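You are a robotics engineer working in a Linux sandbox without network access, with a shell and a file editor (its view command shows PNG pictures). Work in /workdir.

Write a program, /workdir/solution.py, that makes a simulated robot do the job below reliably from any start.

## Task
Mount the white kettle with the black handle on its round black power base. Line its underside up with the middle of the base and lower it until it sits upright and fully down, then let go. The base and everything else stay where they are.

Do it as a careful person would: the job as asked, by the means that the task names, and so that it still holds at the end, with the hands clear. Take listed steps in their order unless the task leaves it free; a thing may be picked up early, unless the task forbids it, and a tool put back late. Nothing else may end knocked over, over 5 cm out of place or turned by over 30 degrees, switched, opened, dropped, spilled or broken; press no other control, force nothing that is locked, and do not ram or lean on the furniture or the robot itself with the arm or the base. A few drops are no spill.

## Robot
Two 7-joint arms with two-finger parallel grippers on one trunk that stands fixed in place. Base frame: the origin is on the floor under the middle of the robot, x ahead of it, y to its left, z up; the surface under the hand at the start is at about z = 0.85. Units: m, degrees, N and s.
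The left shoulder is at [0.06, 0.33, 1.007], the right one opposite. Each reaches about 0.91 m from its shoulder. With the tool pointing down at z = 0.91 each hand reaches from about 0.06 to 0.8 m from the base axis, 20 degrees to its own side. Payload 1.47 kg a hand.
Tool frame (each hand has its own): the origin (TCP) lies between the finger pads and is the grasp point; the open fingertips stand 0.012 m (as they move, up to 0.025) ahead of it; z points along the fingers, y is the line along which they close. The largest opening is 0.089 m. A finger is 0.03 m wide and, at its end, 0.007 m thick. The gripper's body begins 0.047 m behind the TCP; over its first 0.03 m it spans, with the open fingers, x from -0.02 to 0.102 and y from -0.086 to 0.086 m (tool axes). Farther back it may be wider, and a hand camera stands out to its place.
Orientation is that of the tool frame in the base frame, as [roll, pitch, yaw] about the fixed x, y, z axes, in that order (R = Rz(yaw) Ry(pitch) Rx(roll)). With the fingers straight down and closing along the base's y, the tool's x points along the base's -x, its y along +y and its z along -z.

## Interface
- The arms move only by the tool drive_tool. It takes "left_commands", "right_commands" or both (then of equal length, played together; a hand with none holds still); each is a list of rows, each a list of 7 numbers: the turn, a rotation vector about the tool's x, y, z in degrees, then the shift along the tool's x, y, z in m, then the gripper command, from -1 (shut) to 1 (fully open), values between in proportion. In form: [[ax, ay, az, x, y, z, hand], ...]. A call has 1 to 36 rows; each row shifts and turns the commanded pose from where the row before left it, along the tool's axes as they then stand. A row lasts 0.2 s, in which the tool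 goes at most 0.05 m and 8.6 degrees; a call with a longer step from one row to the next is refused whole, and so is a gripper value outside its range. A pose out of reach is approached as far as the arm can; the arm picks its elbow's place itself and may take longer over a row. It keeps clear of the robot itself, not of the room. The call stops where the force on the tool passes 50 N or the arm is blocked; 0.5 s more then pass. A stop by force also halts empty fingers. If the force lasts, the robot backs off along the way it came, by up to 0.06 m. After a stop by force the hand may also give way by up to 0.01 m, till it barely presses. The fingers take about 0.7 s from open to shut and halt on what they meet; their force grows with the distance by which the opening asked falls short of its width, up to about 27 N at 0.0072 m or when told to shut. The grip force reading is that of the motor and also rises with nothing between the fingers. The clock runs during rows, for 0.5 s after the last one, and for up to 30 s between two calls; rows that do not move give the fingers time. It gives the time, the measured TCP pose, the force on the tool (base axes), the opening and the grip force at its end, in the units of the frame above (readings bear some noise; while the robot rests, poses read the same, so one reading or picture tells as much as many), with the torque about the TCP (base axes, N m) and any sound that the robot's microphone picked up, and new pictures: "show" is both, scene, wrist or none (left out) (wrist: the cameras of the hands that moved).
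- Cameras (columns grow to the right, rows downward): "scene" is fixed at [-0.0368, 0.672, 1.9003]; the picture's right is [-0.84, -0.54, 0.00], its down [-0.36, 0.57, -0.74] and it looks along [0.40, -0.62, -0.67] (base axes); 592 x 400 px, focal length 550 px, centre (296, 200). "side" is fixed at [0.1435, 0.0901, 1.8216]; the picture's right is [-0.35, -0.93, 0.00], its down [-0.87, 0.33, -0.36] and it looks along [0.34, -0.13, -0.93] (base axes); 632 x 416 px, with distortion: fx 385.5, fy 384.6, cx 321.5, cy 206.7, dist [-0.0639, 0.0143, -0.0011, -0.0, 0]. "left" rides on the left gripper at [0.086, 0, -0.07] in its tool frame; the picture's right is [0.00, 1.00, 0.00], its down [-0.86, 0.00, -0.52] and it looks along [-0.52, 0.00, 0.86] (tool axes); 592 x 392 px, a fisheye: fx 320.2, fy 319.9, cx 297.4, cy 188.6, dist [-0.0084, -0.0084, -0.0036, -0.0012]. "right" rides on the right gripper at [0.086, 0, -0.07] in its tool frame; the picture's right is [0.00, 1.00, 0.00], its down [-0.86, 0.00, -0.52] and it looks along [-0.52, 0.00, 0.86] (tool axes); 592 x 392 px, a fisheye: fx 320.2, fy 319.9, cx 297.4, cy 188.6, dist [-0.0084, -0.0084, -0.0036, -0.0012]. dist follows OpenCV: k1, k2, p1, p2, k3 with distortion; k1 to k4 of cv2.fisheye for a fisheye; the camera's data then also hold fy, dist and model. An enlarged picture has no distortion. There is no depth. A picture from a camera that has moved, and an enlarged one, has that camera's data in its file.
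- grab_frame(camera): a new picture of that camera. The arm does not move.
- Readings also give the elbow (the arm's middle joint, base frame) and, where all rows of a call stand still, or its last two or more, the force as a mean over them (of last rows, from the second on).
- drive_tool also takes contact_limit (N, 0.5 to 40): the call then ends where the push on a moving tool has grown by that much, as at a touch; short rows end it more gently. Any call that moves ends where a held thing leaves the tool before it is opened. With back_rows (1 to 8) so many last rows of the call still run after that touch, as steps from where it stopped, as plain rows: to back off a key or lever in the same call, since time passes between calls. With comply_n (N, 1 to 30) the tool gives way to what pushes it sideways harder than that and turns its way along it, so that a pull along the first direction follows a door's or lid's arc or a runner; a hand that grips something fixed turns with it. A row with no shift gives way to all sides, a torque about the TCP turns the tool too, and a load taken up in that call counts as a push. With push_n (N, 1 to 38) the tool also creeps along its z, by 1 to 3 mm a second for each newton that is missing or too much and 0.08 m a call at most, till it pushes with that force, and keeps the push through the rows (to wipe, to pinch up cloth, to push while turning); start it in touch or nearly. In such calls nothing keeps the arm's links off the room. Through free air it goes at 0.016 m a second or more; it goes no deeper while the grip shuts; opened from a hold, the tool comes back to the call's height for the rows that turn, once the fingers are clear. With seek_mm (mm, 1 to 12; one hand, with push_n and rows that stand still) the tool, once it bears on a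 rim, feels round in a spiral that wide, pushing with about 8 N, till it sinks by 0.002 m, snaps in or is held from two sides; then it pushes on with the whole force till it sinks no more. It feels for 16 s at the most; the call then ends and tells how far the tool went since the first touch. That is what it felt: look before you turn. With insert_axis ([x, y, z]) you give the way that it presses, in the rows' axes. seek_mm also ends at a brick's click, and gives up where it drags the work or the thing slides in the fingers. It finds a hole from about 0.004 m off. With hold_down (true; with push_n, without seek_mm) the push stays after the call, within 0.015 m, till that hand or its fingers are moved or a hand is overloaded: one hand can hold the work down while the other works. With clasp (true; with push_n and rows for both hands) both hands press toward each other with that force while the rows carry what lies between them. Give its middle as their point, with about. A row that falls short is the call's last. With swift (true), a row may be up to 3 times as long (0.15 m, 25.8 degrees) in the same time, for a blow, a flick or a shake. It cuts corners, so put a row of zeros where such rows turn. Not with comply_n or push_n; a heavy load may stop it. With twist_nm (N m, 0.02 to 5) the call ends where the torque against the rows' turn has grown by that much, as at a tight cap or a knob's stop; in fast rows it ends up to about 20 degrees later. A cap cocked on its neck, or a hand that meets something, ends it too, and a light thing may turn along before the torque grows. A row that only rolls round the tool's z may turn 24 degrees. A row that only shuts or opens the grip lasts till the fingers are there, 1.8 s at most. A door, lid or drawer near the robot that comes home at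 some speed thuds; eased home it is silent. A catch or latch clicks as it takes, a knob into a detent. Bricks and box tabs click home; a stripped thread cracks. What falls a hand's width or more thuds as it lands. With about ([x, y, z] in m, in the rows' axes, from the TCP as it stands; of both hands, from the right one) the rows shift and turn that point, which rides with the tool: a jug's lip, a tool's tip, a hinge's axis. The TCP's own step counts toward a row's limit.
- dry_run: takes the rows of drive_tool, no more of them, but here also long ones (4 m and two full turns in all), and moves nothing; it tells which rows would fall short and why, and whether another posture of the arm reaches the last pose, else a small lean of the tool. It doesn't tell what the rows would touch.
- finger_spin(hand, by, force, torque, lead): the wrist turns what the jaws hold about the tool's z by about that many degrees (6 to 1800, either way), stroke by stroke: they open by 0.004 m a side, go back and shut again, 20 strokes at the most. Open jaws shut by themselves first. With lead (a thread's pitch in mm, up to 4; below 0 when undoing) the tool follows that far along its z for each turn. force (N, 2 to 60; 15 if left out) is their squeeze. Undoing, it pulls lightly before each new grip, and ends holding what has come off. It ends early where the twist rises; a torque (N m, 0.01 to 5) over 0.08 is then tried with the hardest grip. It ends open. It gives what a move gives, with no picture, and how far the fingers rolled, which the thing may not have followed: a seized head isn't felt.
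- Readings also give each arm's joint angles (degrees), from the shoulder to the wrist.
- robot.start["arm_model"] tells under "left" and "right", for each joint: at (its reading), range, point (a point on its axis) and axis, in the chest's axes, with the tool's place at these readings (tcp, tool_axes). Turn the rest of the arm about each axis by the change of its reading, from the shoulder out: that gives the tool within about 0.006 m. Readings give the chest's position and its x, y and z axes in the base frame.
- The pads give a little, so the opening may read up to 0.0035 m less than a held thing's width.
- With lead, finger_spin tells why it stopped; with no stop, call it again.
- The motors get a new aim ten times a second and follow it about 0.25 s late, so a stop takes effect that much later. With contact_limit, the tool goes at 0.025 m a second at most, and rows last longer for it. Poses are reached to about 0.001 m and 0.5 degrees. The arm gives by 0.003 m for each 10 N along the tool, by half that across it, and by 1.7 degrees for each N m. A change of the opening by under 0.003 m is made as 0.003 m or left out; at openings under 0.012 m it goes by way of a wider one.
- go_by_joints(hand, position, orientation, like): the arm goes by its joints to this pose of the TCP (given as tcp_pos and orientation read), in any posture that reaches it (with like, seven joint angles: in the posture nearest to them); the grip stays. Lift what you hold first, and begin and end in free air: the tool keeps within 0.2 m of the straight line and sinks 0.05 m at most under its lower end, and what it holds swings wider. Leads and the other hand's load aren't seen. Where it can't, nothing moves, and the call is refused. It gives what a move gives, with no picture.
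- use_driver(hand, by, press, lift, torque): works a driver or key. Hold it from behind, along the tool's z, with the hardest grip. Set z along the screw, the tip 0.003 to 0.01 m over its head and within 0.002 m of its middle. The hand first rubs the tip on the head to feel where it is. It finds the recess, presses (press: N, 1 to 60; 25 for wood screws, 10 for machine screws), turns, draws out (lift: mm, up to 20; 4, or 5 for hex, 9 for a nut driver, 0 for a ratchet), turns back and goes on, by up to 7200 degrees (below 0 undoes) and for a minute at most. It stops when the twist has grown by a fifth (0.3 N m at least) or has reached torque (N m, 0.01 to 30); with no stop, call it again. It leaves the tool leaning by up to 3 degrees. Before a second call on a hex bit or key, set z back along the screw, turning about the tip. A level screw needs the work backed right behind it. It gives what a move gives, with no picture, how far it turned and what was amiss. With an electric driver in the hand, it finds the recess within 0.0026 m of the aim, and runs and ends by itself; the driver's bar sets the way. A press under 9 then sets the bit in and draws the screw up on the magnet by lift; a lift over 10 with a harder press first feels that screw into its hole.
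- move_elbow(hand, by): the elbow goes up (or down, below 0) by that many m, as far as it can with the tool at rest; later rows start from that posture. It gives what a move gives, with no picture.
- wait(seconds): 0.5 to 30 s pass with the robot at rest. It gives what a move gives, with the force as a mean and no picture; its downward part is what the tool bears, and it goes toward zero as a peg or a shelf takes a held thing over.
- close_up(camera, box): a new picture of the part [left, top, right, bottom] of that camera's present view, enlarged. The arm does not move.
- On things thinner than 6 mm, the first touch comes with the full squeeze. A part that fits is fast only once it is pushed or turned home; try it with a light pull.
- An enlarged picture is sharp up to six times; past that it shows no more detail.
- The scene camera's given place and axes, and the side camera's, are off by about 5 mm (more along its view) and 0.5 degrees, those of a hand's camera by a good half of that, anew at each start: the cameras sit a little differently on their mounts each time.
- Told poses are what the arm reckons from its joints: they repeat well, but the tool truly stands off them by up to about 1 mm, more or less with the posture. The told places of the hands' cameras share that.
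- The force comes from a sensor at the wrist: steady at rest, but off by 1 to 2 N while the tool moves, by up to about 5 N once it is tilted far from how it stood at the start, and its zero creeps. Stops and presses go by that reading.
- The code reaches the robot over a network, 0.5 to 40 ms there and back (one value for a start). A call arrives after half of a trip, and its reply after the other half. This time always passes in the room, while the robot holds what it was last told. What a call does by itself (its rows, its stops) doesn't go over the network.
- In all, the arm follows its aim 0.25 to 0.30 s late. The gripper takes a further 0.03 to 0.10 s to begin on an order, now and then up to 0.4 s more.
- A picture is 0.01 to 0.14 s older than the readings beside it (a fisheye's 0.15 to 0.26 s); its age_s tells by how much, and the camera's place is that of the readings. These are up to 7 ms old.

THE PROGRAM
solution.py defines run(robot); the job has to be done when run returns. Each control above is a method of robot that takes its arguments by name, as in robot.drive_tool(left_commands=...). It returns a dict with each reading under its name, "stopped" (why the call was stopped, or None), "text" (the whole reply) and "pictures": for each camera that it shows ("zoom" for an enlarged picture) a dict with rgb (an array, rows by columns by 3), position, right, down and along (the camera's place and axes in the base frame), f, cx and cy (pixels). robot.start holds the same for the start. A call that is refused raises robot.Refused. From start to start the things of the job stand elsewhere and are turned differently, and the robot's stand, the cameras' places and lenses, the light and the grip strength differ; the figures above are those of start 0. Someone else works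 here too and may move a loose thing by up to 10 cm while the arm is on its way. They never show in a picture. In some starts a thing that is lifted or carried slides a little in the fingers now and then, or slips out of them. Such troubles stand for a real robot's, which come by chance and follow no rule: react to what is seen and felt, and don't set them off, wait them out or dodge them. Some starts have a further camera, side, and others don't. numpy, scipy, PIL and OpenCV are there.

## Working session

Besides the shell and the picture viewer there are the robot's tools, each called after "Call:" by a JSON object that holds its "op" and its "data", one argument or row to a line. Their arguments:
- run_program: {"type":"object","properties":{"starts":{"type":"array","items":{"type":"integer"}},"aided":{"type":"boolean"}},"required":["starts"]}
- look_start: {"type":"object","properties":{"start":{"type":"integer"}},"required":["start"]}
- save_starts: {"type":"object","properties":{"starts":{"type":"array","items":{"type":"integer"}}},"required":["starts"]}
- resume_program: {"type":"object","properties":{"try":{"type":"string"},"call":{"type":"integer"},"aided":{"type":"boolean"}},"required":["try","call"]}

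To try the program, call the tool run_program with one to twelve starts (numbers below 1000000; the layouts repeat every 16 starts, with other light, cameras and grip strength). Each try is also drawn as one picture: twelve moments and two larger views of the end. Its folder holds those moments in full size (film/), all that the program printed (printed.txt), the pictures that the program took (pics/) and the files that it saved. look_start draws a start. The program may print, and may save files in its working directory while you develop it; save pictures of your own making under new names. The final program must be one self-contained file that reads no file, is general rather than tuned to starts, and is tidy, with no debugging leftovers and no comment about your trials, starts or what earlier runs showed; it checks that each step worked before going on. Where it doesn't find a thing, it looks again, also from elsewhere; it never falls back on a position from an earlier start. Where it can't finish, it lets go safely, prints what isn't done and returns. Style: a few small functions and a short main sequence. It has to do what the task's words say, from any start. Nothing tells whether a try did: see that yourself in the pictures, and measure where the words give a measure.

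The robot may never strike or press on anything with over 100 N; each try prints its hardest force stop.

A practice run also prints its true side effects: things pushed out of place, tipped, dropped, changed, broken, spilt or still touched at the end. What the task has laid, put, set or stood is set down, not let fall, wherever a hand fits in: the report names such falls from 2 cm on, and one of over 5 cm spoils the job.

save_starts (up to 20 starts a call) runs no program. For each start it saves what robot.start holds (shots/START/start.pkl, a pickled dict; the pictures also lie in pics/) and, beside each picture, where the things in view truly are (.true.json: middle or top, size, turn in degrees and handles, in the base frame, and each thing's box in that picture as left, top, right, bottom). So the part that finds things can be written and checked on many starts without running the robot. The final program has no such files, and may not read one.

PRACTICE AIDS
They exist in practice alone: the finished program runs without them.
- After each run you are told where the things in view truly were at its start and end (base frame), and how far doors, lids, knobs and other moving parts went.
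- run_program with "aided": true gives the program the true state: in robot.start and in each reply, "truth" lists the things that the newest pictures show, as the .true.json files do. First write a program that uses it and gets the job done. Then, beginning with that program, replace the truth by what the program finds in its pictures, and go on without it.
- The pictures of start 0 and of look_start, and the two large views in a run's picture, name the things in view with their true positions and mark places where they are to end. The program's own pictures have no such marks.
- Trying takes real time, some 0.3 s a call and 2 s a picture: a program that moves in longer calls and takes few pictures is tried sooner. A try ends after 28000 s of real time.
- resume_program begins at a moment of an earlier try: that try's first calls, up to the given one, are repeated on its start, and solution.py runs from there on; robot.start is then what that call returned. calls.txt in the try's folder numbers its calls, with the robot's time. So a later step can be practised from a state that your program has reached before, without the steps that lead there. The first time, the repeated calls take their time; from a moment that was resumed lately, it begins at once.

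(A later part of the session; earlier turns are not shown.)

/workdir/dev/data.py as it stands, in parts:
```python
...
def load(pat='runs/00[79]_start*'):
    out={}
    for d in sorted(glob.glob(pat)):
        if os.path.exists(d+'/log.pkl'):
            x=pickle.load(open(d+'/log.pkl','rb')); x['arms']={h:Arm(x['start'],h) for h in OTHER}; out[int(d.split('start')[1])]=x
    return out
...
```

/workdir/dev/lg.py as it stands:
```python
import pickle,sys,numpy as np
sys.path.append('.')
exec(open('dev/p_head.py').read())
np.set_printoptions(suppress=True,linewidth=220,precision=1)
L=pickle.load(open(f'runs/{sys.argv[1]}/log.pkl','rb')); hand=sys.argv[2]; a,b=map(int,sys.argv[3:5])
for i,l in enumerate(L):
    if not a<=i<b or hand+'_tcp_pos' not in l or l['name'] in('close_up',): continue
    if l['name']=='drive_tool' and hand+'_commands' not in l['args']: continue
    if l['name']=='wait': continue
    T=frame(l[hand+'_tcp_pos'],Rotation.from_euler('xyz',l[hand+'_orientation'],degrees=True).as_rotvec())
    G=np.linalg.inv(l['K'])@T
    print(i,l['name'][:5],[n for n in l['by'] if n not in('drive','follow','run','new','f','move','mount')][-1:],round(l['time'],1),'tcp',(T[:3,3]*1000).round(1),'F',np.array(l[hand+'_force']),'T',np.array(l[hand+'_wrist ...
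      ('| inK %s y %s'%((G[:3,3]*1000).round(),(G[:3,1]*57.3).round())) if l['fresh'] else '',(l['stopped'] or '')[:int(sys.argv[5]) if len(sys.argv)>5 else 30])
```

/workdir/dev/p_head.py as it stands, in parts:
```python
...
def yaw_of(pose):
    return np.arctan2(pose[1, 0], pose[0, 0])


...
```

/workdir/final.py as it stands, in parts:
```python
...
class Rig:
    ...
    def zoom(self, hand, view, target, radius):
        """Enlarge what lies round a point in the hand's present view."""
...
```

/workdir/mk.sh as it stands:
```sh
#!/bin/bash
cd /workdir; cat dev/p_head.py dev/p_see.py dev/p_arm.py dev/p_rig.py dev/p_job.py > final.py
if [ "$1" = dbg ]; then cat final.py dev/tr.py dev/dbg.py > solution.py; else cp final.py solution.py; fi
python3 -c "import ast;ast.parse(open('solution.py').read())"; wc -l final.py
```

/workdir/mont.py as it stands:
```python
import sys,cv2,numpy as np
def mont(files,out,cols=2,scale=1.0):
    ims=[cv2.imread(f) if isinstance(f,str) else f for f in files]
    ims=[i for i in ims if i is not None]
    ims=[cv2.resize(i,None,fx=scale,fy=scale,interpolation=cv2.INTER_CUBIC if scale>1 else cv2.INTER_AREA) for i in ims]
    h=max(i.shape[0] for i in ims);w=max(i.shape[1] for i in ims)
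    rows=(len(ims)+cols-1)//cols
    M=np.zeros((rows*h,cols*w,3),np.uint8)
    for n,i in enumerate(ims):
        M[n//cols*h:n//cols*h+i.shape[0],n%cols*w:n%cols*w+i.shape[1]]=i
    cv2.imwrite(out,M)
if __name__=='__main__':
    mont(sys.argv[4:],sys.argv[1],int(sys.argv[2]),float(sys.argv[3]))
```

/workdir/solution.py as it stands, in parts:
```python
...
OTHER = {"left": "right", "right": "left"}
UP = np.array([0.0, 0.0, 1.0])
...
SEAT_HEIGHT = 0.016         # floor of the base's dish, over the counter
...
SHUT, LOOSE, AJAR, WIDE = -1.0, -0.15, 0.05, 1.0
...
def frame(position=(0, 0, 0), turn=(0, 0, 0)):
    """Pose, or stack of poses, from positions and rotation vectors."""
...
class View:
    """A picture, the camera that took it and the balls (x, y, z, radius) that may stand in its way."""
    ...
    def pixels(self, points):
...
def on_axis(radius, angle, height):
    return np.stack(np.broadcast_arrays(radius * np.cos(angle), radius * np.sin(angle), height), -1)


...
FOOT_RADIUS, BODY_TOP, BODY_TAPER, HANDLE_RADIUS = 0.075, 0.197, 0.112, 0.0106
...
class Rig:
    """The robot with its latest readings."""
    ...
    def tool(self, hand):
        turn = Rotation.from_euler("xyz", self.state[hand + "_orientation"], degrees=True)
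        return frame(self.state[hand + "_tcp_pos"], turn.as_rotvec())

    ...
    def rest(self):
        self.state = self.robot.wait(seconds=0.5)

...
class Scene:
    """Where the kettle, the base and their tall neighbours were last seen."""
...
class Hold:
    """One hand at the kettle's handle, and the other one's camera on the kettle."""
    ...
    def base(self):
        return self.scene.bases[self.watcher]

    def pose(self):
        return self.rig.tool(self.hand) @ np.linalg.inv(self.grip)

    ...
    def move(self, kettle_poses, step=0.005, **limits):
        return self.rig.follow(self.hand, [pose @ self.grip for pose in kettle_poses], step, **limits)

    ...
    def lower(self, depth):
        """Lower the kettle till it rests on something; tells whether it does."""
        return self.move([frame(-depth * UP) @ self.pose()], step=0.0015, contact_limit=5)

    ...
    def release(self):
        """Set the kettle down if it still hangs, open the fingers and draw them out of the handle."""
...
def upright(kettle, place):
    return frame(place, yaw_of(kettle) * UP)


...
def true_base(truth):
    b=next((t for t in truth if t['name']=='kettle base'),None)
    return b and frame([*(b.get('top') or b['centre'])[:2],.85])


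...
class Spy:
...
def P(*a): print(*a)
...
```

Call:
{"op": "run_program", "data": {
  "starts": [20,27,28,30,9,5],
  "aided": true
}}

```text
start 20: the program ran to its end; ended at 156 s after 122 calls; force stops 0; side effects: none; picture: runs/022_start20/film.png
truly, at the start (base frame, m): kettle middle [0.325, 0.141, 0.948], turned -171.0 degrees; kettle base top [0.833, 0.059, 0.867], turned 48.0 degrees; kettle lid middle [0.353, 0.145, 1.049], turned to -0.0 degrees (shut 0.0, open 82.0); kettle switch middle [0.286, 0.233, 0.872], turned to -0.0 degrees (shut 0.0, open 14.0); measuring jug middle [0.548, -0.115, 0.922], turned -90.0 degrees; rice bowl middle [0.565, 0.365, 0.884], turned -90.0 degrees; saucer middle [0.615, 0.217, 0.86], turned -90.0 degrees; kitchen scale tare button middle [0.725, 0.271, 0.869], slid to -0.0 (shut 0.0, open 0.002); electric pot heat dial middle [0.643, -0.28, 0.902], turned to 210.0 degrees (shut 210.0, open 0.0); teaspoon middle [0.535, 0.605, 0.857], turned -68.0 degrees
truly, at the end (base frame, m): kettle middle [0.806, 0.067, 0.964], turned 155.0 degrees; kettle base top [0.833, 0.06, 0.867], turned 48.0 degrees
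truly, parts that move: kettle lid turns from 0 (shut) to 82 (open) degrees: -0 at the start, -0 to -0 on the way, -0 at the end; kettle switch turns from 0 (shut) to 14 (open) degrees: -0 at the start, -0 to -0 on the way, 0 at the end; kitchen scale tare button slides from 0 (shut) to 2 (open) mm: -0 at the start, -0 to -0 on the way, -0 at the end; electric pot heat dial turns from 210 (shut) to 0 (open) degrees: 210 at the start, 210 to 210 on the way, 210 at the end
survey e[4 2 0] 0.5 -0 [3, 4] 3 cord 95
approach right side -1.0 dip 38 cost 0.23 e[-2  0  0] 0.5 -0 88
   re 77 e[0 7 1] 0.9 0 K-B [  5 -34  23] tilt 5.6 yaw 157 F [-1  0 -5] 23 est 32
   re 76 e[0 6 2] 1.4 0 K-B [ 2 -5 17] tilt 0.9 yaw 156 F [-2 -2 -2] 23 est 3
   re 75 e[0 7 2] 1.2 0 K-B [ 2 -5 17] tilt 0.5 yaw 155 F [-2 -2 -1] 23 est 2
inspect None 0.7 [111, 104] [3, 8] K-B [ 1 -6 16] tilt 0.0 yaw 155
The kettle sits on its base.
time 156.0

start 27: the program ran to its end; ended at 162 s after 126 calls; force stops 0; side effects: none; picture: runs/022_start27/film.png
truly, at the start (base frame, m): kettle middle [0.408, 0.135, 0.948], turned -54.0 degrees; kettle base top [0.9, 0.081, 0.867], turned -164.0 degrees; kettle lid middle [0.392, 0.158, 1.049], turned to -0.0 degrees (shut 0.0, open 82.0); electric pot heat dial middle [0.693, -0.28, 0.902], turned to 210.0 degrees (shut 210.0, open 0.0); electric pot lid middle [0.823, -0.28, 1.065], turned -90.0 degrees; measuring jug middle [0.598, -0.115, 0.922], turned -90.0 degrees; electric pot middle [0.823, -0.28, 0.945], turned -90.0 degrees; kettle switch middle [0.344, 0.058, 0.872], turned to -0.0 degrees (shut 0.0, open 14.0); rice bowl middle [0.615, 0.365, 0.884], turned -90.0 degrees; saucer middle [0.665, 0.217, 0.86], turned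 -90.0 degrees
truly, at the end (base frame, m): kettle middle [0.886, 0.112, 0.964], turned 115.0 degrees
truly, parts that move: kettle lid turns from 0 (shut) to 82 (open) degrees: -0 at the start, -0 to -0 on the way, -0 at the end; electric pot heat dial turns from 210 (shut) to 0 (open) degrees: 210 at the start, 210 to 210 on the way, 210 at the end; kettle switch turns from 0 (shut) to 14 (open) degrees: -0 at the start, -0 to -0 on the way, 0 at the end; kitchen scale tare button slides from 0 (shut) to 2 (open) mm: -0 at the start, -0 to -0 on the way, -0 at the end
survey e[-1  1  0] 0.1 0 [0, 7] 3 cord -25
approach left side -1.0 dip 38 cost 0.7 e[-1  2  0] 0.2 -0 87
   re 100 e[0 3 1] 0.4 0 K-B [-25  20  23] tilt 4.9 yaw 116 F [ 0  0 -2] 23 est 32
   re 103 e[-1  3  2] 0.3 -0 K-B [ 0  5 16] tilt 0.0 yaw 116 F [-4  4  1] 23 est 1
   re 103 e[0 3 2] 0.3 0 K-B [ 0  5 16] tilt 0.0 yaw 115 F [-3  4  3] 23 est 1
inspect None 0.2 [97, 116] [6, 2] K-B [-4  5 17] tilt 0.0 yaw 115
The kettle sits on its base.
time 162.2

start 28: the program ran to its end; ended at 308 s after 234 calls; force stops 0; side effects: none; picture: runs/022_start28/film.png
truly, at the start (base frame, m): kettle middle [0.319, 0.116, 0.948], turned -83.0 degrees; kettle base top [0.81, 0.02, 0.867], turned -154.0 degrees; kettle lid middle [0.316, 0.144, 1.049], turned to -0.0 degrees (shut 0.0, open 82.0); electric pot lid middle [0.723, -0.33, 1.065], turned -90.0 degrees; electric pot heat dial middle [0.593, -0.33, 0.902], turned to 210.0 degrees (shut 210.0, open 0.0); electric pot middle [0.723, -0.33, 0.945], turned -90.0 degrees; measuring jug middle [0.498, -0.165, 0.922], turned -90.0 degrees; kettle switch middle [0.226, 0.081, 0.872], turned to 0.0 degrees (shut 0.0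, open 14.0); rice bowl middle [0.515, 0.315, 0.884], turned -90.0 degrees; saucer middle [0.565, 0.167, 0.86], turned -90.0 degrees; electric pot plug middle [0.888, -0.13, 0.965], turned -90.0 degrees; electric pot cord middle [0.847, -0.167, 0.872]; kitchen scale tare button middle [0.675, 0.221, 0.869], slid to -0.0 (shut 0.0, open 0.002)
truly, at the end (base frame, m): kettle middle [0.778, 0.017, 0.964], turned -172.0 degrees; kettle base top [0.81, 0.017, 0.867], turned -151.0 degrees
truly, parts that move: kettle lid turns from 0 (shut) to 82 (open) degrees: -0 at the start, -0 to -0 on the way, -0 at the end; electric pot heat dial turns from 210 (shut) to 0 (open) degrees: 210 at the start, 210 to 210 on the way, 210 at the end; kettle switch turns from 0 (shut) to 14 (open) degrees: 0 at the start, 0 to 0 on the way, 0 at the end; kitchen scale tare button slides from 0 (shut) to 2 (open) mm: -0 at the start, -0 to -0 on the way, -0 at the end
survey e[-1 -2  0] 0.2 -0 [9, 10] 3 cord -15
approach left side 1.0 dip 38 cost 0.73 e[3 0 0] 0.7 -1 75
Attempt 1: the way to the base is blocked.
survey e[-2 -3  0] 0.1 -0 [9, 10] 3 cord -15
approach left side 1.0 dip 45 cost 0.63 e[ 3 -1  0] 0.6 -0 71
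   re 81 e[-7 -6  1] 1.0 0 K-B [-36   3  23] tilt 5.0 yaw -171 F [-1  0 -5] 23 est 36
   re 86 e[-7 -6  0] 0.3 1 K-B [ 0  2 17] tilt 0.0 yaw -169 F [-8  1 -1] 23 est 1
   re 86 e[-7 -6  0] 0.4 1 K-B [ 0  2 17] tilt 0.0 yaw -169 F [-9  1 -1] 23 est 1
inspect None 0.5 [135, 103] [7, 4] K-B [-1  4 16] tilt 0.0 yaw -172
The kettle sits on its base.
time 307.6

start 30: the program ran to its end; ended at 161 s after 127 calls; force stops 0; side effects: none; picture: runs/022_start30/film.png
truly, at the start (base frame, m): kettle middle [0.33, 0.005, 0.948], turned -18.0 degrees; kettle base top [0.859, -0.003, 0.867], turned -158.0 degrees; kettle lid middle [0.303, 0.014, 1.049], turned to -0.0 degrees (shut 0.0, open 82.0); kettle switch middle [0.323, -0.094, 0.872], turned to -0.0 degrees (shut 0.0, open 14.0); measuring jug middle [0.548, -0.165, 0.922], turned -90.0 degrees; saucer middle [0.615, 0.167, 0.86], turned -90.0 degrees; rice bowl middle [0.565, 0.315, 0.884], turned -90.0 degrees; electric pot heat dial middle [0.643, -0.33, 0.902], turned to 210.0 degrees (shut 210.0, open 0.0); kitchen scale tare button middle [0.725, 0.221, 0.869], slid to -0.0 (shut 0.0, open 0.002)
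truly, at the end (base frame, m): kettle middle [0.838, 0.025, 0.965], turned 117.0 degrees; kettle base top [0.86, -0.003, 0.867], turned -155.0 degrees
truly, parts that move: kettle lid turns from 0 (shut) to 82 (open) degrees: -0 at the start, -0 to -0 on the way, -0 at the end; kettle switch turns from 0 (shut) to 14 (open) degrees: -0 at the start, -0 to 0.1 on the way, 0 at the end; electric pot heat dial turns from 210 (shut) to 0 (open) degrees: 210 at the start, 210 to 210 on the way, 210 at the end; kitchen scale tare button slides from 0 (shut) to 2 (open) mm: -0 at the start, -0 to -0 on the way, -0 at the end
survey e[-4  0  0] 0.4 0 [3, 9] 3 cord -20
approach left side -1.0 dip 45 cost 0.8 e[3 0 0] 0.4 0 72
   re 92 e[-5  0  0] 0.6 1 K-B [-30   7  22] tilt 4.5 yaw 115 F [-1  0 -5] 23 est 29
   re 98 e[-6  1  0] 0.4 -0 K-B [-4  1 16] tilt 0.0 yaw 112 F [-11  11   0] 23 est 3
   re 98 e[-6  0  0] 0.3 -0 K-B [-3  2 16] tilt 0.0 yaw 112 F [-12  13   1] 23 est 2
inspect None 1.4 [118, 107] [14, 6] K-B [-8  0 17] tilt 0.0 yaw 117
The kettle sits on its base.
time 161.0

start 9: the program ran to its end; ended at 184 s after 114 calls; force stops 0; side effects: none; picture: runs/022_start9/film.png
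truly, at the start (base frame, m): kettle middle [0.338, 0.158, 0.948], turned 77.0 degrees; kettle base top [0.846, 0.139, 0.867], turned 179.0 degrees; kettle lid middle [0.331, 0.13, 1.049], turned to -0.0 degrees (shut 0.0, open 82.0); kettle switch middle [0.437, 0.16, 0.872], turned to -0.0 degrees (shut 0.0, open 14.0); electric pot heat dial middle [0.643, -0.28, 0.902], turned to 210.0 degrees (shut 210.0, open 0.0); measuring jug middle [0.548, -0.115, 0.922], turned -90.0 degrees; rice bowl middle [0.565, 0.365, 0.884], turned -90.0 degrees; electric pot lid middle [0.773, -0.28, 1.065], turned -90.0 degrees; saucer middle [0.615, 0.217, 0.86], turned -90.0 degrees; electric pot middle [0.773, -0.28, 0.945], turned -90.0 degrees; teaspoon middle [0.535, 0.605, 0.857], turned -68.0 degrees; kitchen scale tare button middle [0.725, 0.271, 0.869], slid to -0.0 (shut 0.0, open 0.002)
truly, at the end (base frame, m): kettle middle [0.82, 0.156, 0.964], turned 148.0 degrees; kettle base top [0.846, 0.141, 0.867], turned -179.0 degrees
truly, parts that move: kettle lid turns from 0 (shut) to 82 (open) degrees: -0 at the start, -0 to -0 on the way, -0 at the end; kettle switch turns from 0 (shut) to 14 (open) degrees: -0 at the start, -0 to -0 on the way, 0 at the end; electric pot heat dial turns from 210 (shut) to 0 (open) degrees: 210 at the start, 210 to 210 on the way, 210 at the end; kitchen scale tare button slides from 0 (shut) to 2 (open) mm: -0 at the start, -0 to -0 on the way, -0 at the end
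survey e[ 2 -3  0] 0.1 0 [7, 8] 3 cord None
 ! approach the kettle has been moved K-B [-500  -97    0] tilt 0.0 yaw 76 0
Attempt 1: the kettle has been moved.
survey e[ 3 -2  0] 0.2 0 [7, 8] 3 cord None
approach right side -1.0 dip 38 cost 0.54 e[1 2 0] 0.3 -0 70
   ha 94 e[1 1 6] 0.7 -0 K-B [-2 -5 32] tilt 0.9 yaw 152 F [ -3   0 -10] 23 est 9
   re 68 e[ 7 -1 -2] 0.9 0 K-B [ -1 -19  20] tilt 3.4 yaw 147 F [-3  0 -8] 23 est 19
   re 82 e[ 5 -1  0] 0.6 0 K-B [ 1 -1 17] tilt 1.1 yaw 147 F [-2 -1 -8] 23 est 1
inspect None 0.4 [120, 108] [2, 2] K-B [ 0 -2 16] tilt 0.0 yaw 148
The kettle sits on its base.
time 183.7

start 5: the program ran to its end; ended at 127 s after 84 calls; force stops 0; side effects: none; picture: runs/022_start5/film.png
truly, at the start (base frame, m): kettle middle [0.335, 0.144, 0.948], turned 7.0 degrees; kettle base top [0.74, 0.078, 0.867], turned -90.0 degrees; kettle lid middle [0.307, 0.141, 1.049], turned to -0.0 degrees (shut 0.0, open 82.0); measuring jug middle [0.548, -0.115, 0.922], turned -90.0 degrees; kettle switch middle [0.371, 0.051, 0.872], turned to -0.0 degrees (shut 0.0, open 14.0); rice bowl middle [0.565, 0.365, 0.884], turned -90.0 degrees; saucer middle [0.615, 0.217, 0.86], turned -90.0 degrees; electric pot heat dial middle [0.643, -0.28, 0.902], turned to 210.0 degrees (shut 210.0, open 0.0); electric pot lid middle [0.773, -0.28, 1.065], turned -90.0 degrees
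truly, at the end (base frame, m): kettle middle [0.727, 0.11, 0.964], turned 114.0 degrees; kettle base top [0.74, 0.078, 0.867], turned -90.0 degrees
truly, parts that move: kettle lid turns from 0 (shut) to 82 (open) degrees: -0 at the start, -0 to -0 on the way, -0 at the end; kettle switch turns from 0 (shut) to 14 (open) degrees: -0 at the start, -0 to -0 on the way, 0 at the end; electric pot heat dial turns from 210 (shut) to 0 (open) degrees: 210 at the start, 210 to 210 on the way, 210 at the end; kitchen scale tare button slides from 0 (shut) to 2 (open) mm: -0 at the start, -0 to -0 on the way, -0 at the end
survey e[-2  4  0] 0.3 -0 [5, 9] 3 cord None
approach left side -1.0 dip 38 cost 0.48 e[-3 -2  0] 0.4 0 73
   re 103 e[0 6 1] 0.1 0 K-B [ 2  4 17] tilt 0.7 yaw 114 F [ 0  1 -8] 23 est 2
inspect None 0.3 [105, 123] [3, 1] K-B [ 0  4 16] tilt 0.0 yaw 114
The kettle sits on its base.
time 126.5
```

```bash
cd /workdir && python3 dev/lg.py 022_start28 left 24 112 20 | cut -c1-170; python3 dev/lg.py 022_start30 left 62 120 20 | cut -c1-170; tail -3 runs/022_start30/calls.txt; cat > dev/exp.py <<'E'

def run(robot):
    for c in ('left','right','scene'):
        r=robot.grab_frame(camera=c); p=r['pictures'][c]
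        B=true_base(r['truth'])
        v=View(p,None); m=v.pixels(B[:3,3]+.04*UP); h=p['f']*.15/np.linalg.norm(v.eye-B[:3,3])
        robot.close_up(camera=c,box=np.clip([m-h,m+h],0,v.light.shape[::-1]).astype(int).ravel().tolist())
    for t in r['truth']:
        if t['name'] in('kettle','kettle base','kettle lid'): print(t)
E
./mk.sh dbg; cat dev/exp.py >> solution.py
```

```text
25 drive ['approach'] 55.4 tcp [324.6  19.9 958.7] F [-0.2 -0.7  0.1] T [ 0.4 -0.1  0.8] w 46.5 | inK [127.  -6. 109.] y [57. -1.  2.] 
26 drive ['set_jaws'] 57.5 tcp [324.5  20.4 958.3] F [-0.7  1.7  0. ] T [-2.3 -0.4  0.8] w 23.1 | inK [124.  -6. 109.] y [57. -1.  3.] 
31 drive ['carry'] 62.4 tcp [324.6  19.3 999.8] F [-0.2 -0.4 -8.9] T [-8.7 -0.8  0.4] w 23.1 | inK [123.  -6. 109.] y [57. -1.  3.] 
37 drive ['carry'] 69.2 tcp [ 375.4   23.8 1002.5] F [ 0.  -0.2 -8.4] T [-7.9  3.9  0.4] w 23.1 | inK [124.  -6. 109.] y [57. -1.  3.] 
43 drive ['carry'] 75.9 tcp [ 446.2   25.8 1000.1] F [ 0.1 -0.6 -8.5] T [-6.4  5.6  0.5] w 23.1 | inK [124.  -6. 108.] y [57. -1.  3.] 
49 drive ['carry'] 83.4 tcp [525.   24.9 996.8] F [ 0.3 -0.2 -8.3] T [-4.8  7.6 -0.1] w 23.1 | inK [124.  -6. 109.] y [57. -1.  3.] 
55 drive ['carry'] 91.9 tcp [607.2  12.8 999.2] F [ 0.2 -0.4 -8.9] T [-3.3  8.2  0. ] w 23.1 | inK [124.  -5. 108.] y [57. -1.  3.] 
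60 drive ['carry'] 97.5 tcp [ 641.4   -2.  1001. ] F [ 0.4 -0.3 -8.2] T [-1.8  9.  -0.3] w 23.1 | inK [124.  -5. 109.] y [57. -1.  3.] 
65 drive ['carry'] 101.0 tcp [646.9   2.3 997.9] F [ 0.  -0.6 -8.6] T [-1.9  8.5  0.3] w 23.1 | inK [124.  -5. 109.] y [57. -1.  3.] 
70 drive ['carry'] 104.4 tcp [645.5   2.  998. ] F [ 0.  -0.5 -8.5] T [-2.   8.5  0.2] w 23.1 | inK [124.  -5. 109.] y [57. -1.  3.] 
75 drive ['carry'] 107.6 tcp [645.6   2.3 998. ] F [ 0.  -0.3 -8.5] T [-2.2  8.5  0.2] w 23.1 | inK [124.  -5. 109.] y [57. -1.  3.] 
80 drive ['carry'] 110.8 tcp [646.9   3.  998.3] F [ 0.2 -0.4 -8.6] T [-2.   8.6  0. ] w 23.1 | inK [124.  -5. 109.] y [57. -1.  3.] 
85 drive ['carry'] 114.1 tcp [646.3   1.4 998.8] F [ 0.4 -0.4 -8.7] T [-2.2  8.7 -0.2] w 23.1 | inK [124.  -5. 109.] y [57. -1.  3.] 
90 drive ['carry'] 118.1 tcp [645.5   1.  998.2] F [ 0.6 -0.6 -8.6] T [-1.9  9.  -0.2] w 23.1 | inK [124.  -5. 109.] y [57. -1.  3.] 
95 drive ['carry'] 121.3 tcp [647.5   2.2 997.5] F [ 1.   0.3 -8.3] T [-2.6  9.3 -1. ] w 23.1 | inK [124.  -5. 109.] y [57. -1.  3.] 
100 drive ['carry'] 124.7 tcp [645.3   1.8 998.5] F [ 0.2 -0.2 -8.4] T [-2.   8.7 -0.2] w 23.1 | inK [124.  -5. 109.] y [57. -1.  3.] 
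105 drive ['carry'] 128.0 tcp [646.3   1.5 998.2] F [ 0.3 -0.2 -8.6] T [-2.3  8.7 -0.1] w 23.1 | inK [124.  -5. 109.] y [57. -1.  3.] 
106 drive ['release'] 136.5 tcp [498.1  27.6 998. ] F [ 0.5 -0.5 -8.7] T [-5.2  7.3  0.1] w 23.1 | inK [124.  -6. 109.] y [57. -2.  3.] 
107 drive ['release'] 144.2 tcp [337.1  26.8 997.3] F [ 0.2 -1.1 -8.8] T [-7.9  1.6  1. ] w 23.1 | inK [123.  -6. 109.] y [57. -2.  3.] 
108 drive ['release'] 145.7 tcp [321.1  25.6 997.2] F [-0.5 -0.5 -9.2] T [-8.3 -1.2  0.9] w 23.1 | inK [123.  -6. 109.] y [57. -2.  2.] 
109 drive ['lower'] 152.0 tcp [320.5  26.4 958.6] F [-0.6 -0.4 -6.7] T [-8.1 -0.7  0.4] w 23.1 | inK [123.  -7. 108.] y [57. -3.  2.] stopped in row 29 (l
110 drive ['set_jaws'] 154.8 tcp [320.4  26.9 958.8] F [-0.4 -1.8  0.4] T [0.7 0.1 1.2] w 37.2 | inK [122.  -6. 109.] y [57. -3.  3.] 
111 drive ['release'] 158.1 tcp [ 264.1   23.9 1000.5] F [-0.3 -0.6  0.6] T [0.5 0.4 0.8] w 37.5 | inK [117. -63. 151.] y [57. -3.  3.] 
62 drive ['carry'] 103.9 tcp [ 794.3  105.1 1003.2] F [-3.   1.5 -8.2] T [ 8.1  5.6 -0.2] w 23.2 | inK [123.   6. 111.] y [-57.  -1.  -3.] 
67 drive ['slide_in'] 108.5 tcp [ 780.9  114.3 1008.2] F [-0.4 -0.3 -8.7] T [ 8.1  3.4 -0.1] w 23.2 | inK [123.   5. 111.] y [-57.  -1.  -3.] 
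68 drive ['lower'] 112.6 tcp [780.8 112.8 987.3] F [-0.2 -0.4 -6.2] T [ 4.8  0.5 -0.5] w 23.2 | inK [123.   6. 111.] y [-57.  -1.  -3.] stopped in row 18 (l
73 drive ['slide_in'] 116.2 tcp [787.5 113.1 990. ] F [-1.6  0.1 -5.2] T [ 4.   2.2 -1.6] w 23.2 | inK [123.   6. 111.] y [-57.  -1.  -3.] 
78 drive ['slide_in'] 120.0 tcp [794.1 111.7 988.4] F [-3.2  1.3 -3.9] T [ 4.4  2.7 -1.6] w 23.2 | inK [123.   6. 111.] y [-57.  -1.  -3.] 
83 drive ['slide_in'] 123.5 tcp [799.2 111.7 985.7] F [-4.4  3.1 -4. ] T [ 4.6  2.7 -2.3] w 23.2 | inK [123.   6. 111.] y [-57.  -2.  -3.] 
88 drive ['slide_in'] 127.0 tcp [801.8 110.8 984.4] F [-6.7  5.2 -1.8] T [ 4.8  2.5 -2. ] w 23.2 | inK [123.   6. 111.] y [-57.  -2.  -3.] 
93 drive ['slide_in'] 130.4 tcp [804.9 111.3 983.1] F [-7.7  7.2 -1.3] T [ 6.5  3.1 -1.5] w 23.2 | inK [123.   5. 111.] y [-57.  -3.  -3.] 
98 drive ['slide_in'] 133.8 tcp [805.8 111.6 979.9] F [-10.4   9.5   0.1] T [ 7.8  2.9 -1.2] w 23.2 | inK [123.   6. 111.] y [-57.  -4.  -3.] 
103 drive ['slide_in'] 137.0 tcp [805.4 111.6 977.3] F [-13.3  11.7   0.4] T [ 9.6  4.2 -2. ] w 23.2 | inK [123.   5. 111.] y [-57.  -4.  -3.] 
108 drive ['slide_in'] 140.2 tcp [805.9 110.8 976.8] F [-12.8  12.9   0.5] T [ 9.9  5.6 -2.4] w 23.2 | inK [123.   5. 111.] y [-57.  -4.  -3.] 
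113 drive ['lower'] 144.0 tcp [804.7 113.2 977.4] F [-4.4  3.2 -4.3] T [ 6.4  3.9 -1.2] w 23.2 | inK [123.   5. 111.] y [-57.  -4.  -3.] stopped in row 5 (le
114 drive ['set_jaws'] 146.4 tcp [804.8 112.9 979.6] F [-4.1  2.4 -1.1] T [ 0.2 -1.  -3.1] w 37.3 | inK [127.  -2. 109.] y [-57.  -1.  -1.] 
115 drive ['release'] 150.5 tcp [ 760.4   86.3 1021.4] F [-0.5 -0.1  0.1] T [ 0.1 -0.5 -0.2] w 37.5 | inK [121.  42. 154.] y [-57.   1.  -3.] 
116 drive ['go_to_lookout'] 152.5 tcp [ 759.9   87.8 1189. ] F [-0.7  0.1  0.7] T [-0.4 -0.1 -0.5] w 37.5 | inK [122.  46. 321.] y [-57.   1.  -4.] 
117 go_by ['swing'] 157.7 tcp [ 419.4  421.8 1353.9] F [-0.5  0.   0.1] T [ 0.1 -0.6  0.4] w 37.5 | inK [575. 193. 487.] y [ 18. -54.  -0.] 
118 go_by ['swing'] 158.5 tcp [ 419.1  421.9 1354.1] F [-0.3  0.4  0.4] T [-0.2 -0.2 -0.1] w 37.5 | inK [575. 193. 487.] y [ 18. -54.  -0.] 
123 161.0 s wait
124 161.0 s grab_frame
125 161.1 s close_up
815 final.py
```

Call:
{"op": "resume_program", "data": {
  "try": "022_start30",
  "call": 127,
  "aided": true
}}

```text
refused: call: 1 to 125 in that try
```

```bash
cd /workdir && python3 - <<'E'
import pickle,numpy as np
exec(open('dev/p_head.py').read())
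L=pickle.load(open('runs/022_start28/log.pkl','rb'))
for i in (55,60,65,70):
    l=L[i]; print(i,l['left_joint angles'],l['left_elbow'],(l['K']-l['B'])[:3,3].round(3),round(np.degrees(yaw_of(l['K']))),len(l['args']['left_commands'])); print(l['text'][:420].split('time')[0])
print(L[70]['text'])
st=pickle.load(open('shots/12/start.pkl','rb')); print(st['arm_model']['left']['range'])
E
```

```text
55 [169.5, -37.0, -144.5, 79.5, -148.6, -37.5, 111.9] [0.272, 0.3381, 1.215] [-0.092  0.047  0.04 ] -151 21

60 [177.0, -52.9, -140.5, 52.0, -165.3, -49.9, 119.8] [0.32, 0.31, 1.151] [-0.05   0.02   0.044] -158 22

65 [176.6, -55.1, -139.0, 49.6, -166.7, -50.9, 120.1] [0.325, 0.311, 1.1422] [-0.046  0.022  0.039] -158 12

70 [176.6, -54.9, -138.3, 49.7, -168.1, -51.0, 121.3] [0.324, 0.3111, 1.143] [-0.048  0.023  0.039] -158 11

time: 104.4
left_tcp_pos: [0.6455, 0.002, 0.998]
left_orientation: [175.2, -52.6, -65.0]
left_force: [0.0, -0.5, -8.5]
left_wrist_torque: [-0.2, 0.85, 0.02]
left_gripper_width: 0.0231
left_grasp_force: 23.9
left_joint angles: [176.6, -54.9, -138.3, 49.7, -168.1, -51.0, 121.3]
left_elbow: [0.324, 0.3111, 1.143]
left hand out of reach, approached as far as the arm can: row 2 (row 2: joint 1, 5 at its end (1 is at the shoulder); short by 0.006 m and 1.0 degrees)
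right_tcp_pos: [0.409, -0.4127, 1.3548]
right_orientation: [180.0, 41.6, -128.3]
right_force: [0.2, 0.7, -0.5]
right_wrist_torque: [-0.05, -0.01, -0.03]
right_gripper_width: 0.0888
right_grasp_force: 0.0
right_joint angles: [47.4, -35.2, -45.9, 80.6, 6.6, 97.0, 131.7]
right_elbow: [-0.0059, -0.458, 1.267]
left joints allow a turn about the tool's z of: [300.0, -50.0]
chest position: [0.0003, -0.0001, 1.0071]
chest axes: [[1.0, 0.0, -0.0002], [0.0, 1.0, 0.0], [0.0002, 0.0, 1.0]]
[[-175.0, 175.0], [-116.0, 118.0], [-175.0, 175.0], [-3.0, 181.0], [-175.0, 175.0], [-95.0, 178.0], [-175.0, 175.0]]
```

Call:
{"op": "resume_program", "data": {
  "try": "022_start30",
  "call": 125,
  "aided": true
}}

```text
start 30: the program ran to its end; ended at 161 s after 6 calls; force stops 0; side effects: none; picture: runs/023_start30/film.png
truly, at the start (base frame, m): kettle middle [0.33, 0.005, 0.948], turned -18.0 degrees; kettle base top [0.859, -0.003, 0.867], turned -158.0 degrees; kettle lid middle [0.303, 0.014, 1.049], turned to -0.0 degrees (shut 0.0, open 82.0); kettle switch middle [0.323, -0.094, 0.872], turned to -0.0 degrees (shut 0.0, open 14.0); measuring jug middle [0.548, -0.165, 0.922], turned -90.0 degrees; saucer middle [0.615, 0.167, 0.86], turned -90.0 degrees; rice bowl middle [0.565, 0.315, 0.884], turned -90.0 degrees; electric pot heat dial middle [0.643, -0.33, 0.902], turned to 210.0 degrees (shut 210.0, open 0.0); kitchen scale tare button middle [0.725, 0.221, 0.869], slid to -0.0 (shut 0.0, open 0.002)
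truly, at the end (base frame, m): kettle middle [0.838, 0.025, 0.965], turned 117.0 degrees; kettle base top [0.86, -0.003, 0.867], turned -155.0 degrees
truly, parts that move: kettle lid turns from 0 (shut) to 82 (open) degrees: -0 at the start, -0 to -0 on the way, -0 at the end; kettle switch turns from 0 (shut) to 14 (open) degrees: -0 at the start, -0 to 0.1 on the way, 0 at the end; electric pot heat dial turns from 210 (shut) to 0 (open) degrees: 210 at the start, 210 to 210 on the way, 210 at the end; kitchen scale tare button slides from 0 (shut) to 2 (open) mm: -0 at the start, -0 to -0 on the way, -0 at the end
{'name': 'kettle', 'centre': [0.838, 0.025, 0.965], 'size': [0.219, 0.156, 0.196], 'yaw': 117.0, 'tilt': 1, 'foot_top_z': [0.865, 1.065], 'handles': [[0.796, 0.108, 0.98]]}
{'name': 'kettle base', 'top': [0.86, -0.003, 0.867], 'size': [0.02, 0.02], 'yaw': -155.0}
```

```bash
cd /workdir && python3 - <<'E'
import glob,cv2,numpy as np,sys
sys.path.append('.')
from mont import mont
ims=[(255*(cv2.imread(f)/255.)**.55).astype(np.uint8) for f in sorted(glob.glob('runs/023_start30/pics/*zoom.png'))[-3:]]
mont(ims,'v/a.png',3,.9)
import pickle
L=pickle.load(open('runs/022_start28/log.pkl','rb'))
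for i in (17,18,19,22,25,31,37,43,49,55): print(i,L[i]['name'],L[i].get('left_joint angles'),L[i]['args'].get('like') and np.round(L[i]['args']['like']))
E
python3 dev/pl2.py 12 L+38
```

```text
17 close_up None None
18 go_by_joints [97.4, -28.6, -7.1, 125.4, -55.2, 90.9, 102.6] [103. -29. -11. 125. -57.  93. 104.]
19 drive_tool [97.3, -28.7, -7.2, 125.4, -55.0, 90.8, 102.6] None
22 drive_tool [96.0, -23.4, -11.0, 145.2, -60.6, 73.9, 121.1] None
25 drive_tool [90.2, -18.6, -17.3, 147.9, -69.8, 62.0, 122.7] None
31 drive_tool [91.9, -23.0, -17.2, 145.0, -66.7, 67.0, 116.8] None
37 drive_tool [86.7, -34.7, -33.5, 152.6, -87.5, 40.4, 98.3] None
43 drive_tool [89.6, -27.0, -57.2, 143.5, -99.0, 12.8, 83.9] None
49 drive_tool [142.5, -14.9, -122.4, 117.2, -122.3, -19.5, 97.1] None
55 drive_tool [169.5, -37.0, -144.5, 79.5, -148.6, -37.5, 111.9] None
== left 1 38 0.65 [102. -30. -10. 126. -57.  92. 103.]
  swing [0.08]
   0.07 0.16 
   0.07 0.08 
   0.07 0 
   0 0 
  carry 0.57
     [0.32 0.15] -84  load 109.0 wall 544.0
     [0.42 0.14] -105  load 48.0 wall 440.0
     [0.52 0.12] -120  load 40.0 wall 339.0
     [0.62 0.1 ] -133  load 40.0 wall 240.0
     [0.72 0.06] -145  load 61.0 wall 144.0
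     [0.81 0.02] -157  load 108.0 wall 50.0
```

View /workdir/v/a.png

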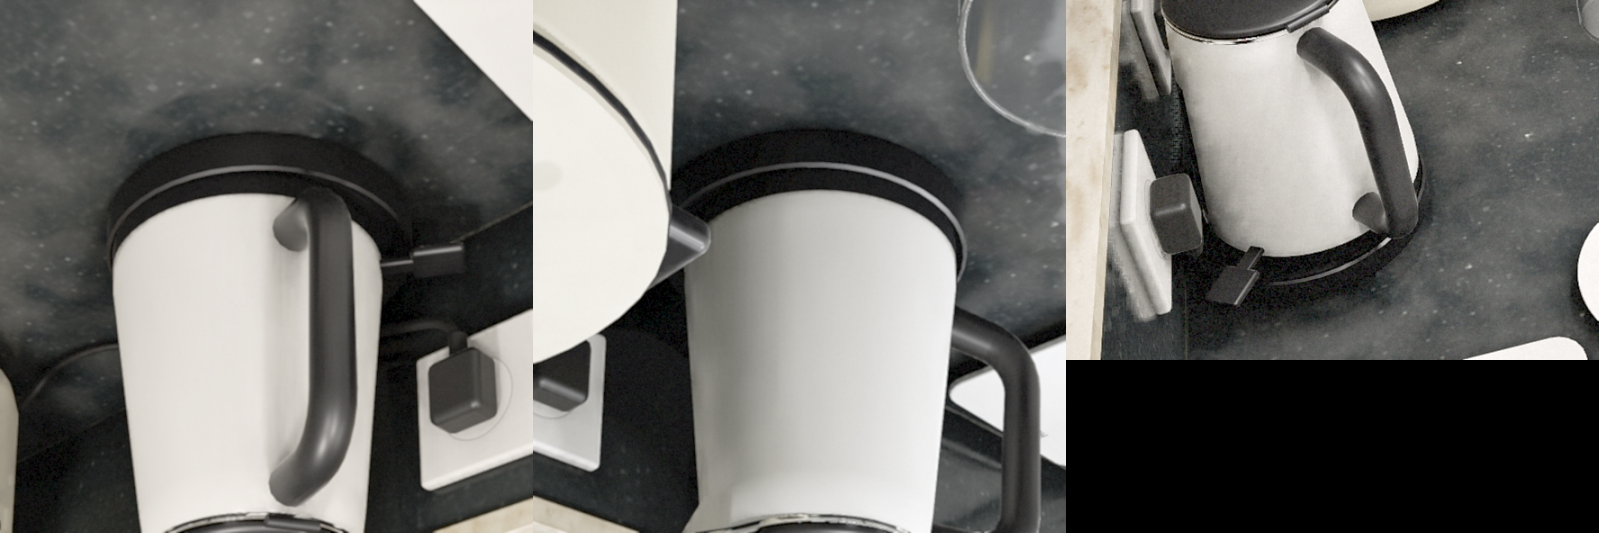

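```bash
cd /workdir && cat > dev/exp.py <<'E'

HAND,WAY,STEPS='left',-20,[(s,.0005) for s in (.024,.016,.01,.006,.003,.001,0,-.002,-.004,-.004,-.004)]+[(0,0)]
def run(robot):
    global SPY
    SPY=Spy(robot); rig=Rig(SPY); hand=HAND; rig.jaws[hand]=SHUT; way=on_axis(1,np.radians(WAY),0)
    scene=Scene(); hold=Hold(rig,scene,hand,None)
    def see(tag):
        rig.rest(); r=SPY.grab_frame(camera='scene'); hold.grip=np.linalg.inv(SPY.K)@rig.tool(hand); b=next(t for t in r['truth'] if t['name']=='kettle base')
        k=next(t for t in r['truth'] if t['name']=='kettle')
        P(tag,st(),k['tilt'],k['foot_top_z'][0],'B',(SPY.B[:2,3]*1000).round(),b['yaw'],'F',rig.state[hand+'_force'])
    see('start'); scene.bases=dict.fromkeys(OTHER,SPY.B)
    def slanted(short, lift):
        toe = hold.base[:3, 3] + (FOOT_RADIUS - short) * way + (SEAT_HEIGHT + lift) * UP
        slant = np.radians(5.5) * np.sqrt(max(short,0) / 0.03)
        return frame(toe, slant * np.cross(UP, way)) @ upright(hold.pose(), -FOOT_RADIUS * way)
    hold.move([slanted(0.035, 0.015)], contact_limit=5); hold.lower(.03); see('down')
    for short,lift in STEPS:
        hold.move([slanted(short, lift)], step=0.002, contact_limit=12); see(short)
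    hold.release(); see('released'); SPY.wait(seconds=10); see('later')
E
./mk.sh dbg; cat dev/exp.py >> solution.py
```

```text
815 final.py
```

Call:
{"op": "resume_program", "data": {
  "try": "022_start30",
  "call": 67,
  "aided": true
}}

```text
start 30: the program ran to its end; ended at 161 s after 50 calls; force stops 0; side effects: none; picture: runs/024_start30/film.png
truly, at the start (base frame, m): kettle middle [0.33, 0.005, 0.948], turned -18.0 degrees; kettle base top [0.859, -0.003, 0.867], turned -158.0 degrees; kettle lid middle [0.303, 0.014, 1.049], turned to -0.0 degrees (shut 0.0, open 82.0); kettle switch middle [0.323, -0.094, 0.872], turned to -0.0 degrees (shut 0.0, open 14.0); measuring jug middle [0.548, -0.165, 0.922], turned -90.0 degrees; saucer middle [0.615, 0.167, 0.86], turned -90.0 degrees; rice bowl middle [0.565, 0.315, 0.884], turned -90.0 degrees; electric pot heat dial middle [0.643, -0.33, 0.902], turned to 210.0 degrees (shut 210.0, open 0.0); kitchen scale tare button middle [0.725, 0.221, 0.869], slid to -0.0 (shut 0.0, open 0.002)
truly, at the end (base frame, m): kettle middle [0.84, 0.02, 0.964], turned 118.0 degrees; kettle base top [0.86, -0.007, 0.867], turned -152.0 degrees; kettle lid middle [0.852, -0.005, 1.065], turned to -0.0 degrees (shut 0.0, open 82.0); kettle base plug middle [0.938, 0.09, 0.965], turned -89.0 degrees; kettle switch middle [0.914, 0.086, 0.888], turned to 0.0 degrees (shut 0.0, open 14.0); kettle base middle [0.86, -0.007, 0.861], turned -152.0 degrees; kitchen scale tare button middle [0.725, 0.221, 0.869], slid to -0.0 (shut 0.0, open 0.002); kettle base cord middle [0.925, 0.004, 0.893]; saucer middle [0.615, 0.167, 0.86], turned -90.0 degrees; kitchen scale middle [0.815,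 0.27, 0.859], turned -94.0 degrees; electric pot plug middle [0.938, -0.13, 0.965], turned -90.0 degrees; funnel middle [1.025, 0.15, 1.112], turned -90.0 degrees; electric pot cord middle [0.897, -0.167, 0.872]; rice bowl middle [0.565, 0.315, 0.884], turned -90.0 degrees; measuring jug middle [0.548, -0.165, 0.922], turned -90.0 degrees; tea tin middle [1.025, 0.32, 1.106], turned -90.0 degrees
truly, parts that move: kettle lid turns from 0 (shut) to 82 (open) degrees: -0 at the start, -0 to -0 on the way, -0 at the end; kettle switch turns from 0 (shut) to 14 (open) degrees: -0 at the start, -0 to 0.1 on the way, 0 at the end; electric pot heat dial turns from 210 (shut) to 0 (open) degrees: 210 at the start, 210 to 210 on the way, 210 at the end; kitchen scale tare button slides from 0 (shut) to 2 (open) mm: -0 at the start, -0 to -0 on the way, -0 at the end
start K-B [-8 -2 41] tilt 0.5 yaw 115 1 0.89 B [859.  -2.] -157.0 F [-2.7, 1.4, -8.2]
down K-B [-28   8  22] tilt 4.6 yaw 115 5 0.863 B [859.  -2.] -157.0 F [-1.2, 0.2, -4.6]
0.024 K-B [-24   7  23] tilt 5.2 yaw 114 5 0.863 B [859.  -2.] -157.0 F [-1.8, 0.0, -5.1]
0.016 K-B [-17   6  22] tilt 4.6 yaw 114 5 0.863 B [859.  -2.] -157.0 F [-3.0, 1.5, -4.7]
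0.01 K-B [-12   5  20] tilt 3.3 yaw 113 3 0.864 B [860.  -2.] -157.0 F [-4.3, 3.5, -4.0]
0.006 K-B [-10   4  20] tilt 3.2 yaw 112 3 0.864 B [860.  -2.] -157.0 F [-6.3, 5.0, -2.7]
0.003 K-B [-7  3 19] tilt 2.3 yaw 111 2 0.864 B [860.  -2.] -157.0 F [-8.5, 7.9, -1.6]
0.001 K-B [-4  2 18] tilt 1.5 yaw 111 2 0.865 B [860.  -2.] -156.0 F [-13.3, 11.1, 0.4]
0 K-B [ 0  4 16] tilt 0.0 yaw 111 0 0.866 B [860.  -6.] -152.0 F [-10.6, 9.8, -0.3]
-0.002 K-B [ 0  4 16] tilt 0.0 yaw 111 0 0.866 B [860.  -6.] -152.0 F [-10.1, 10.3, -1.1]
-0.004 K-B [ 1  3 17] tilt 0.6 yaw 111 1 0.866 B [860.  -6.] -152.0 F [-16.6, 11.3, 0.6]
-0.004 K-B [ 1  4 17] tilt 0.6 yaw 111 1 0.866 B [860.  -7.] -152.0 F [-19.3, 12.1, 1.9]
-0.004 K-B [ 0  4 17] tilt 1.2 yaw 111 1 0.865 B [860.  -7.] -152.0 F [-21.8, 12.8, 3.2]
0 K-B [ 0  4 16] tilt 0.0 yaw 111 0 0.866 B [860.  -7.] -152.0 F [-15.5, 10.9, 3.2]
released K-B [-5  0 16] tilt 0.0 yaw 118 0 0.866 B [860.  -7.] -152.0 F [-0.3, 0.1, 0.5]
later K-B [-5  0 16] tilt 0.0 yaw 118 0 0.866 B [860.  -7.] -152.0 F [-0.3, 0.2, 0.5]
```

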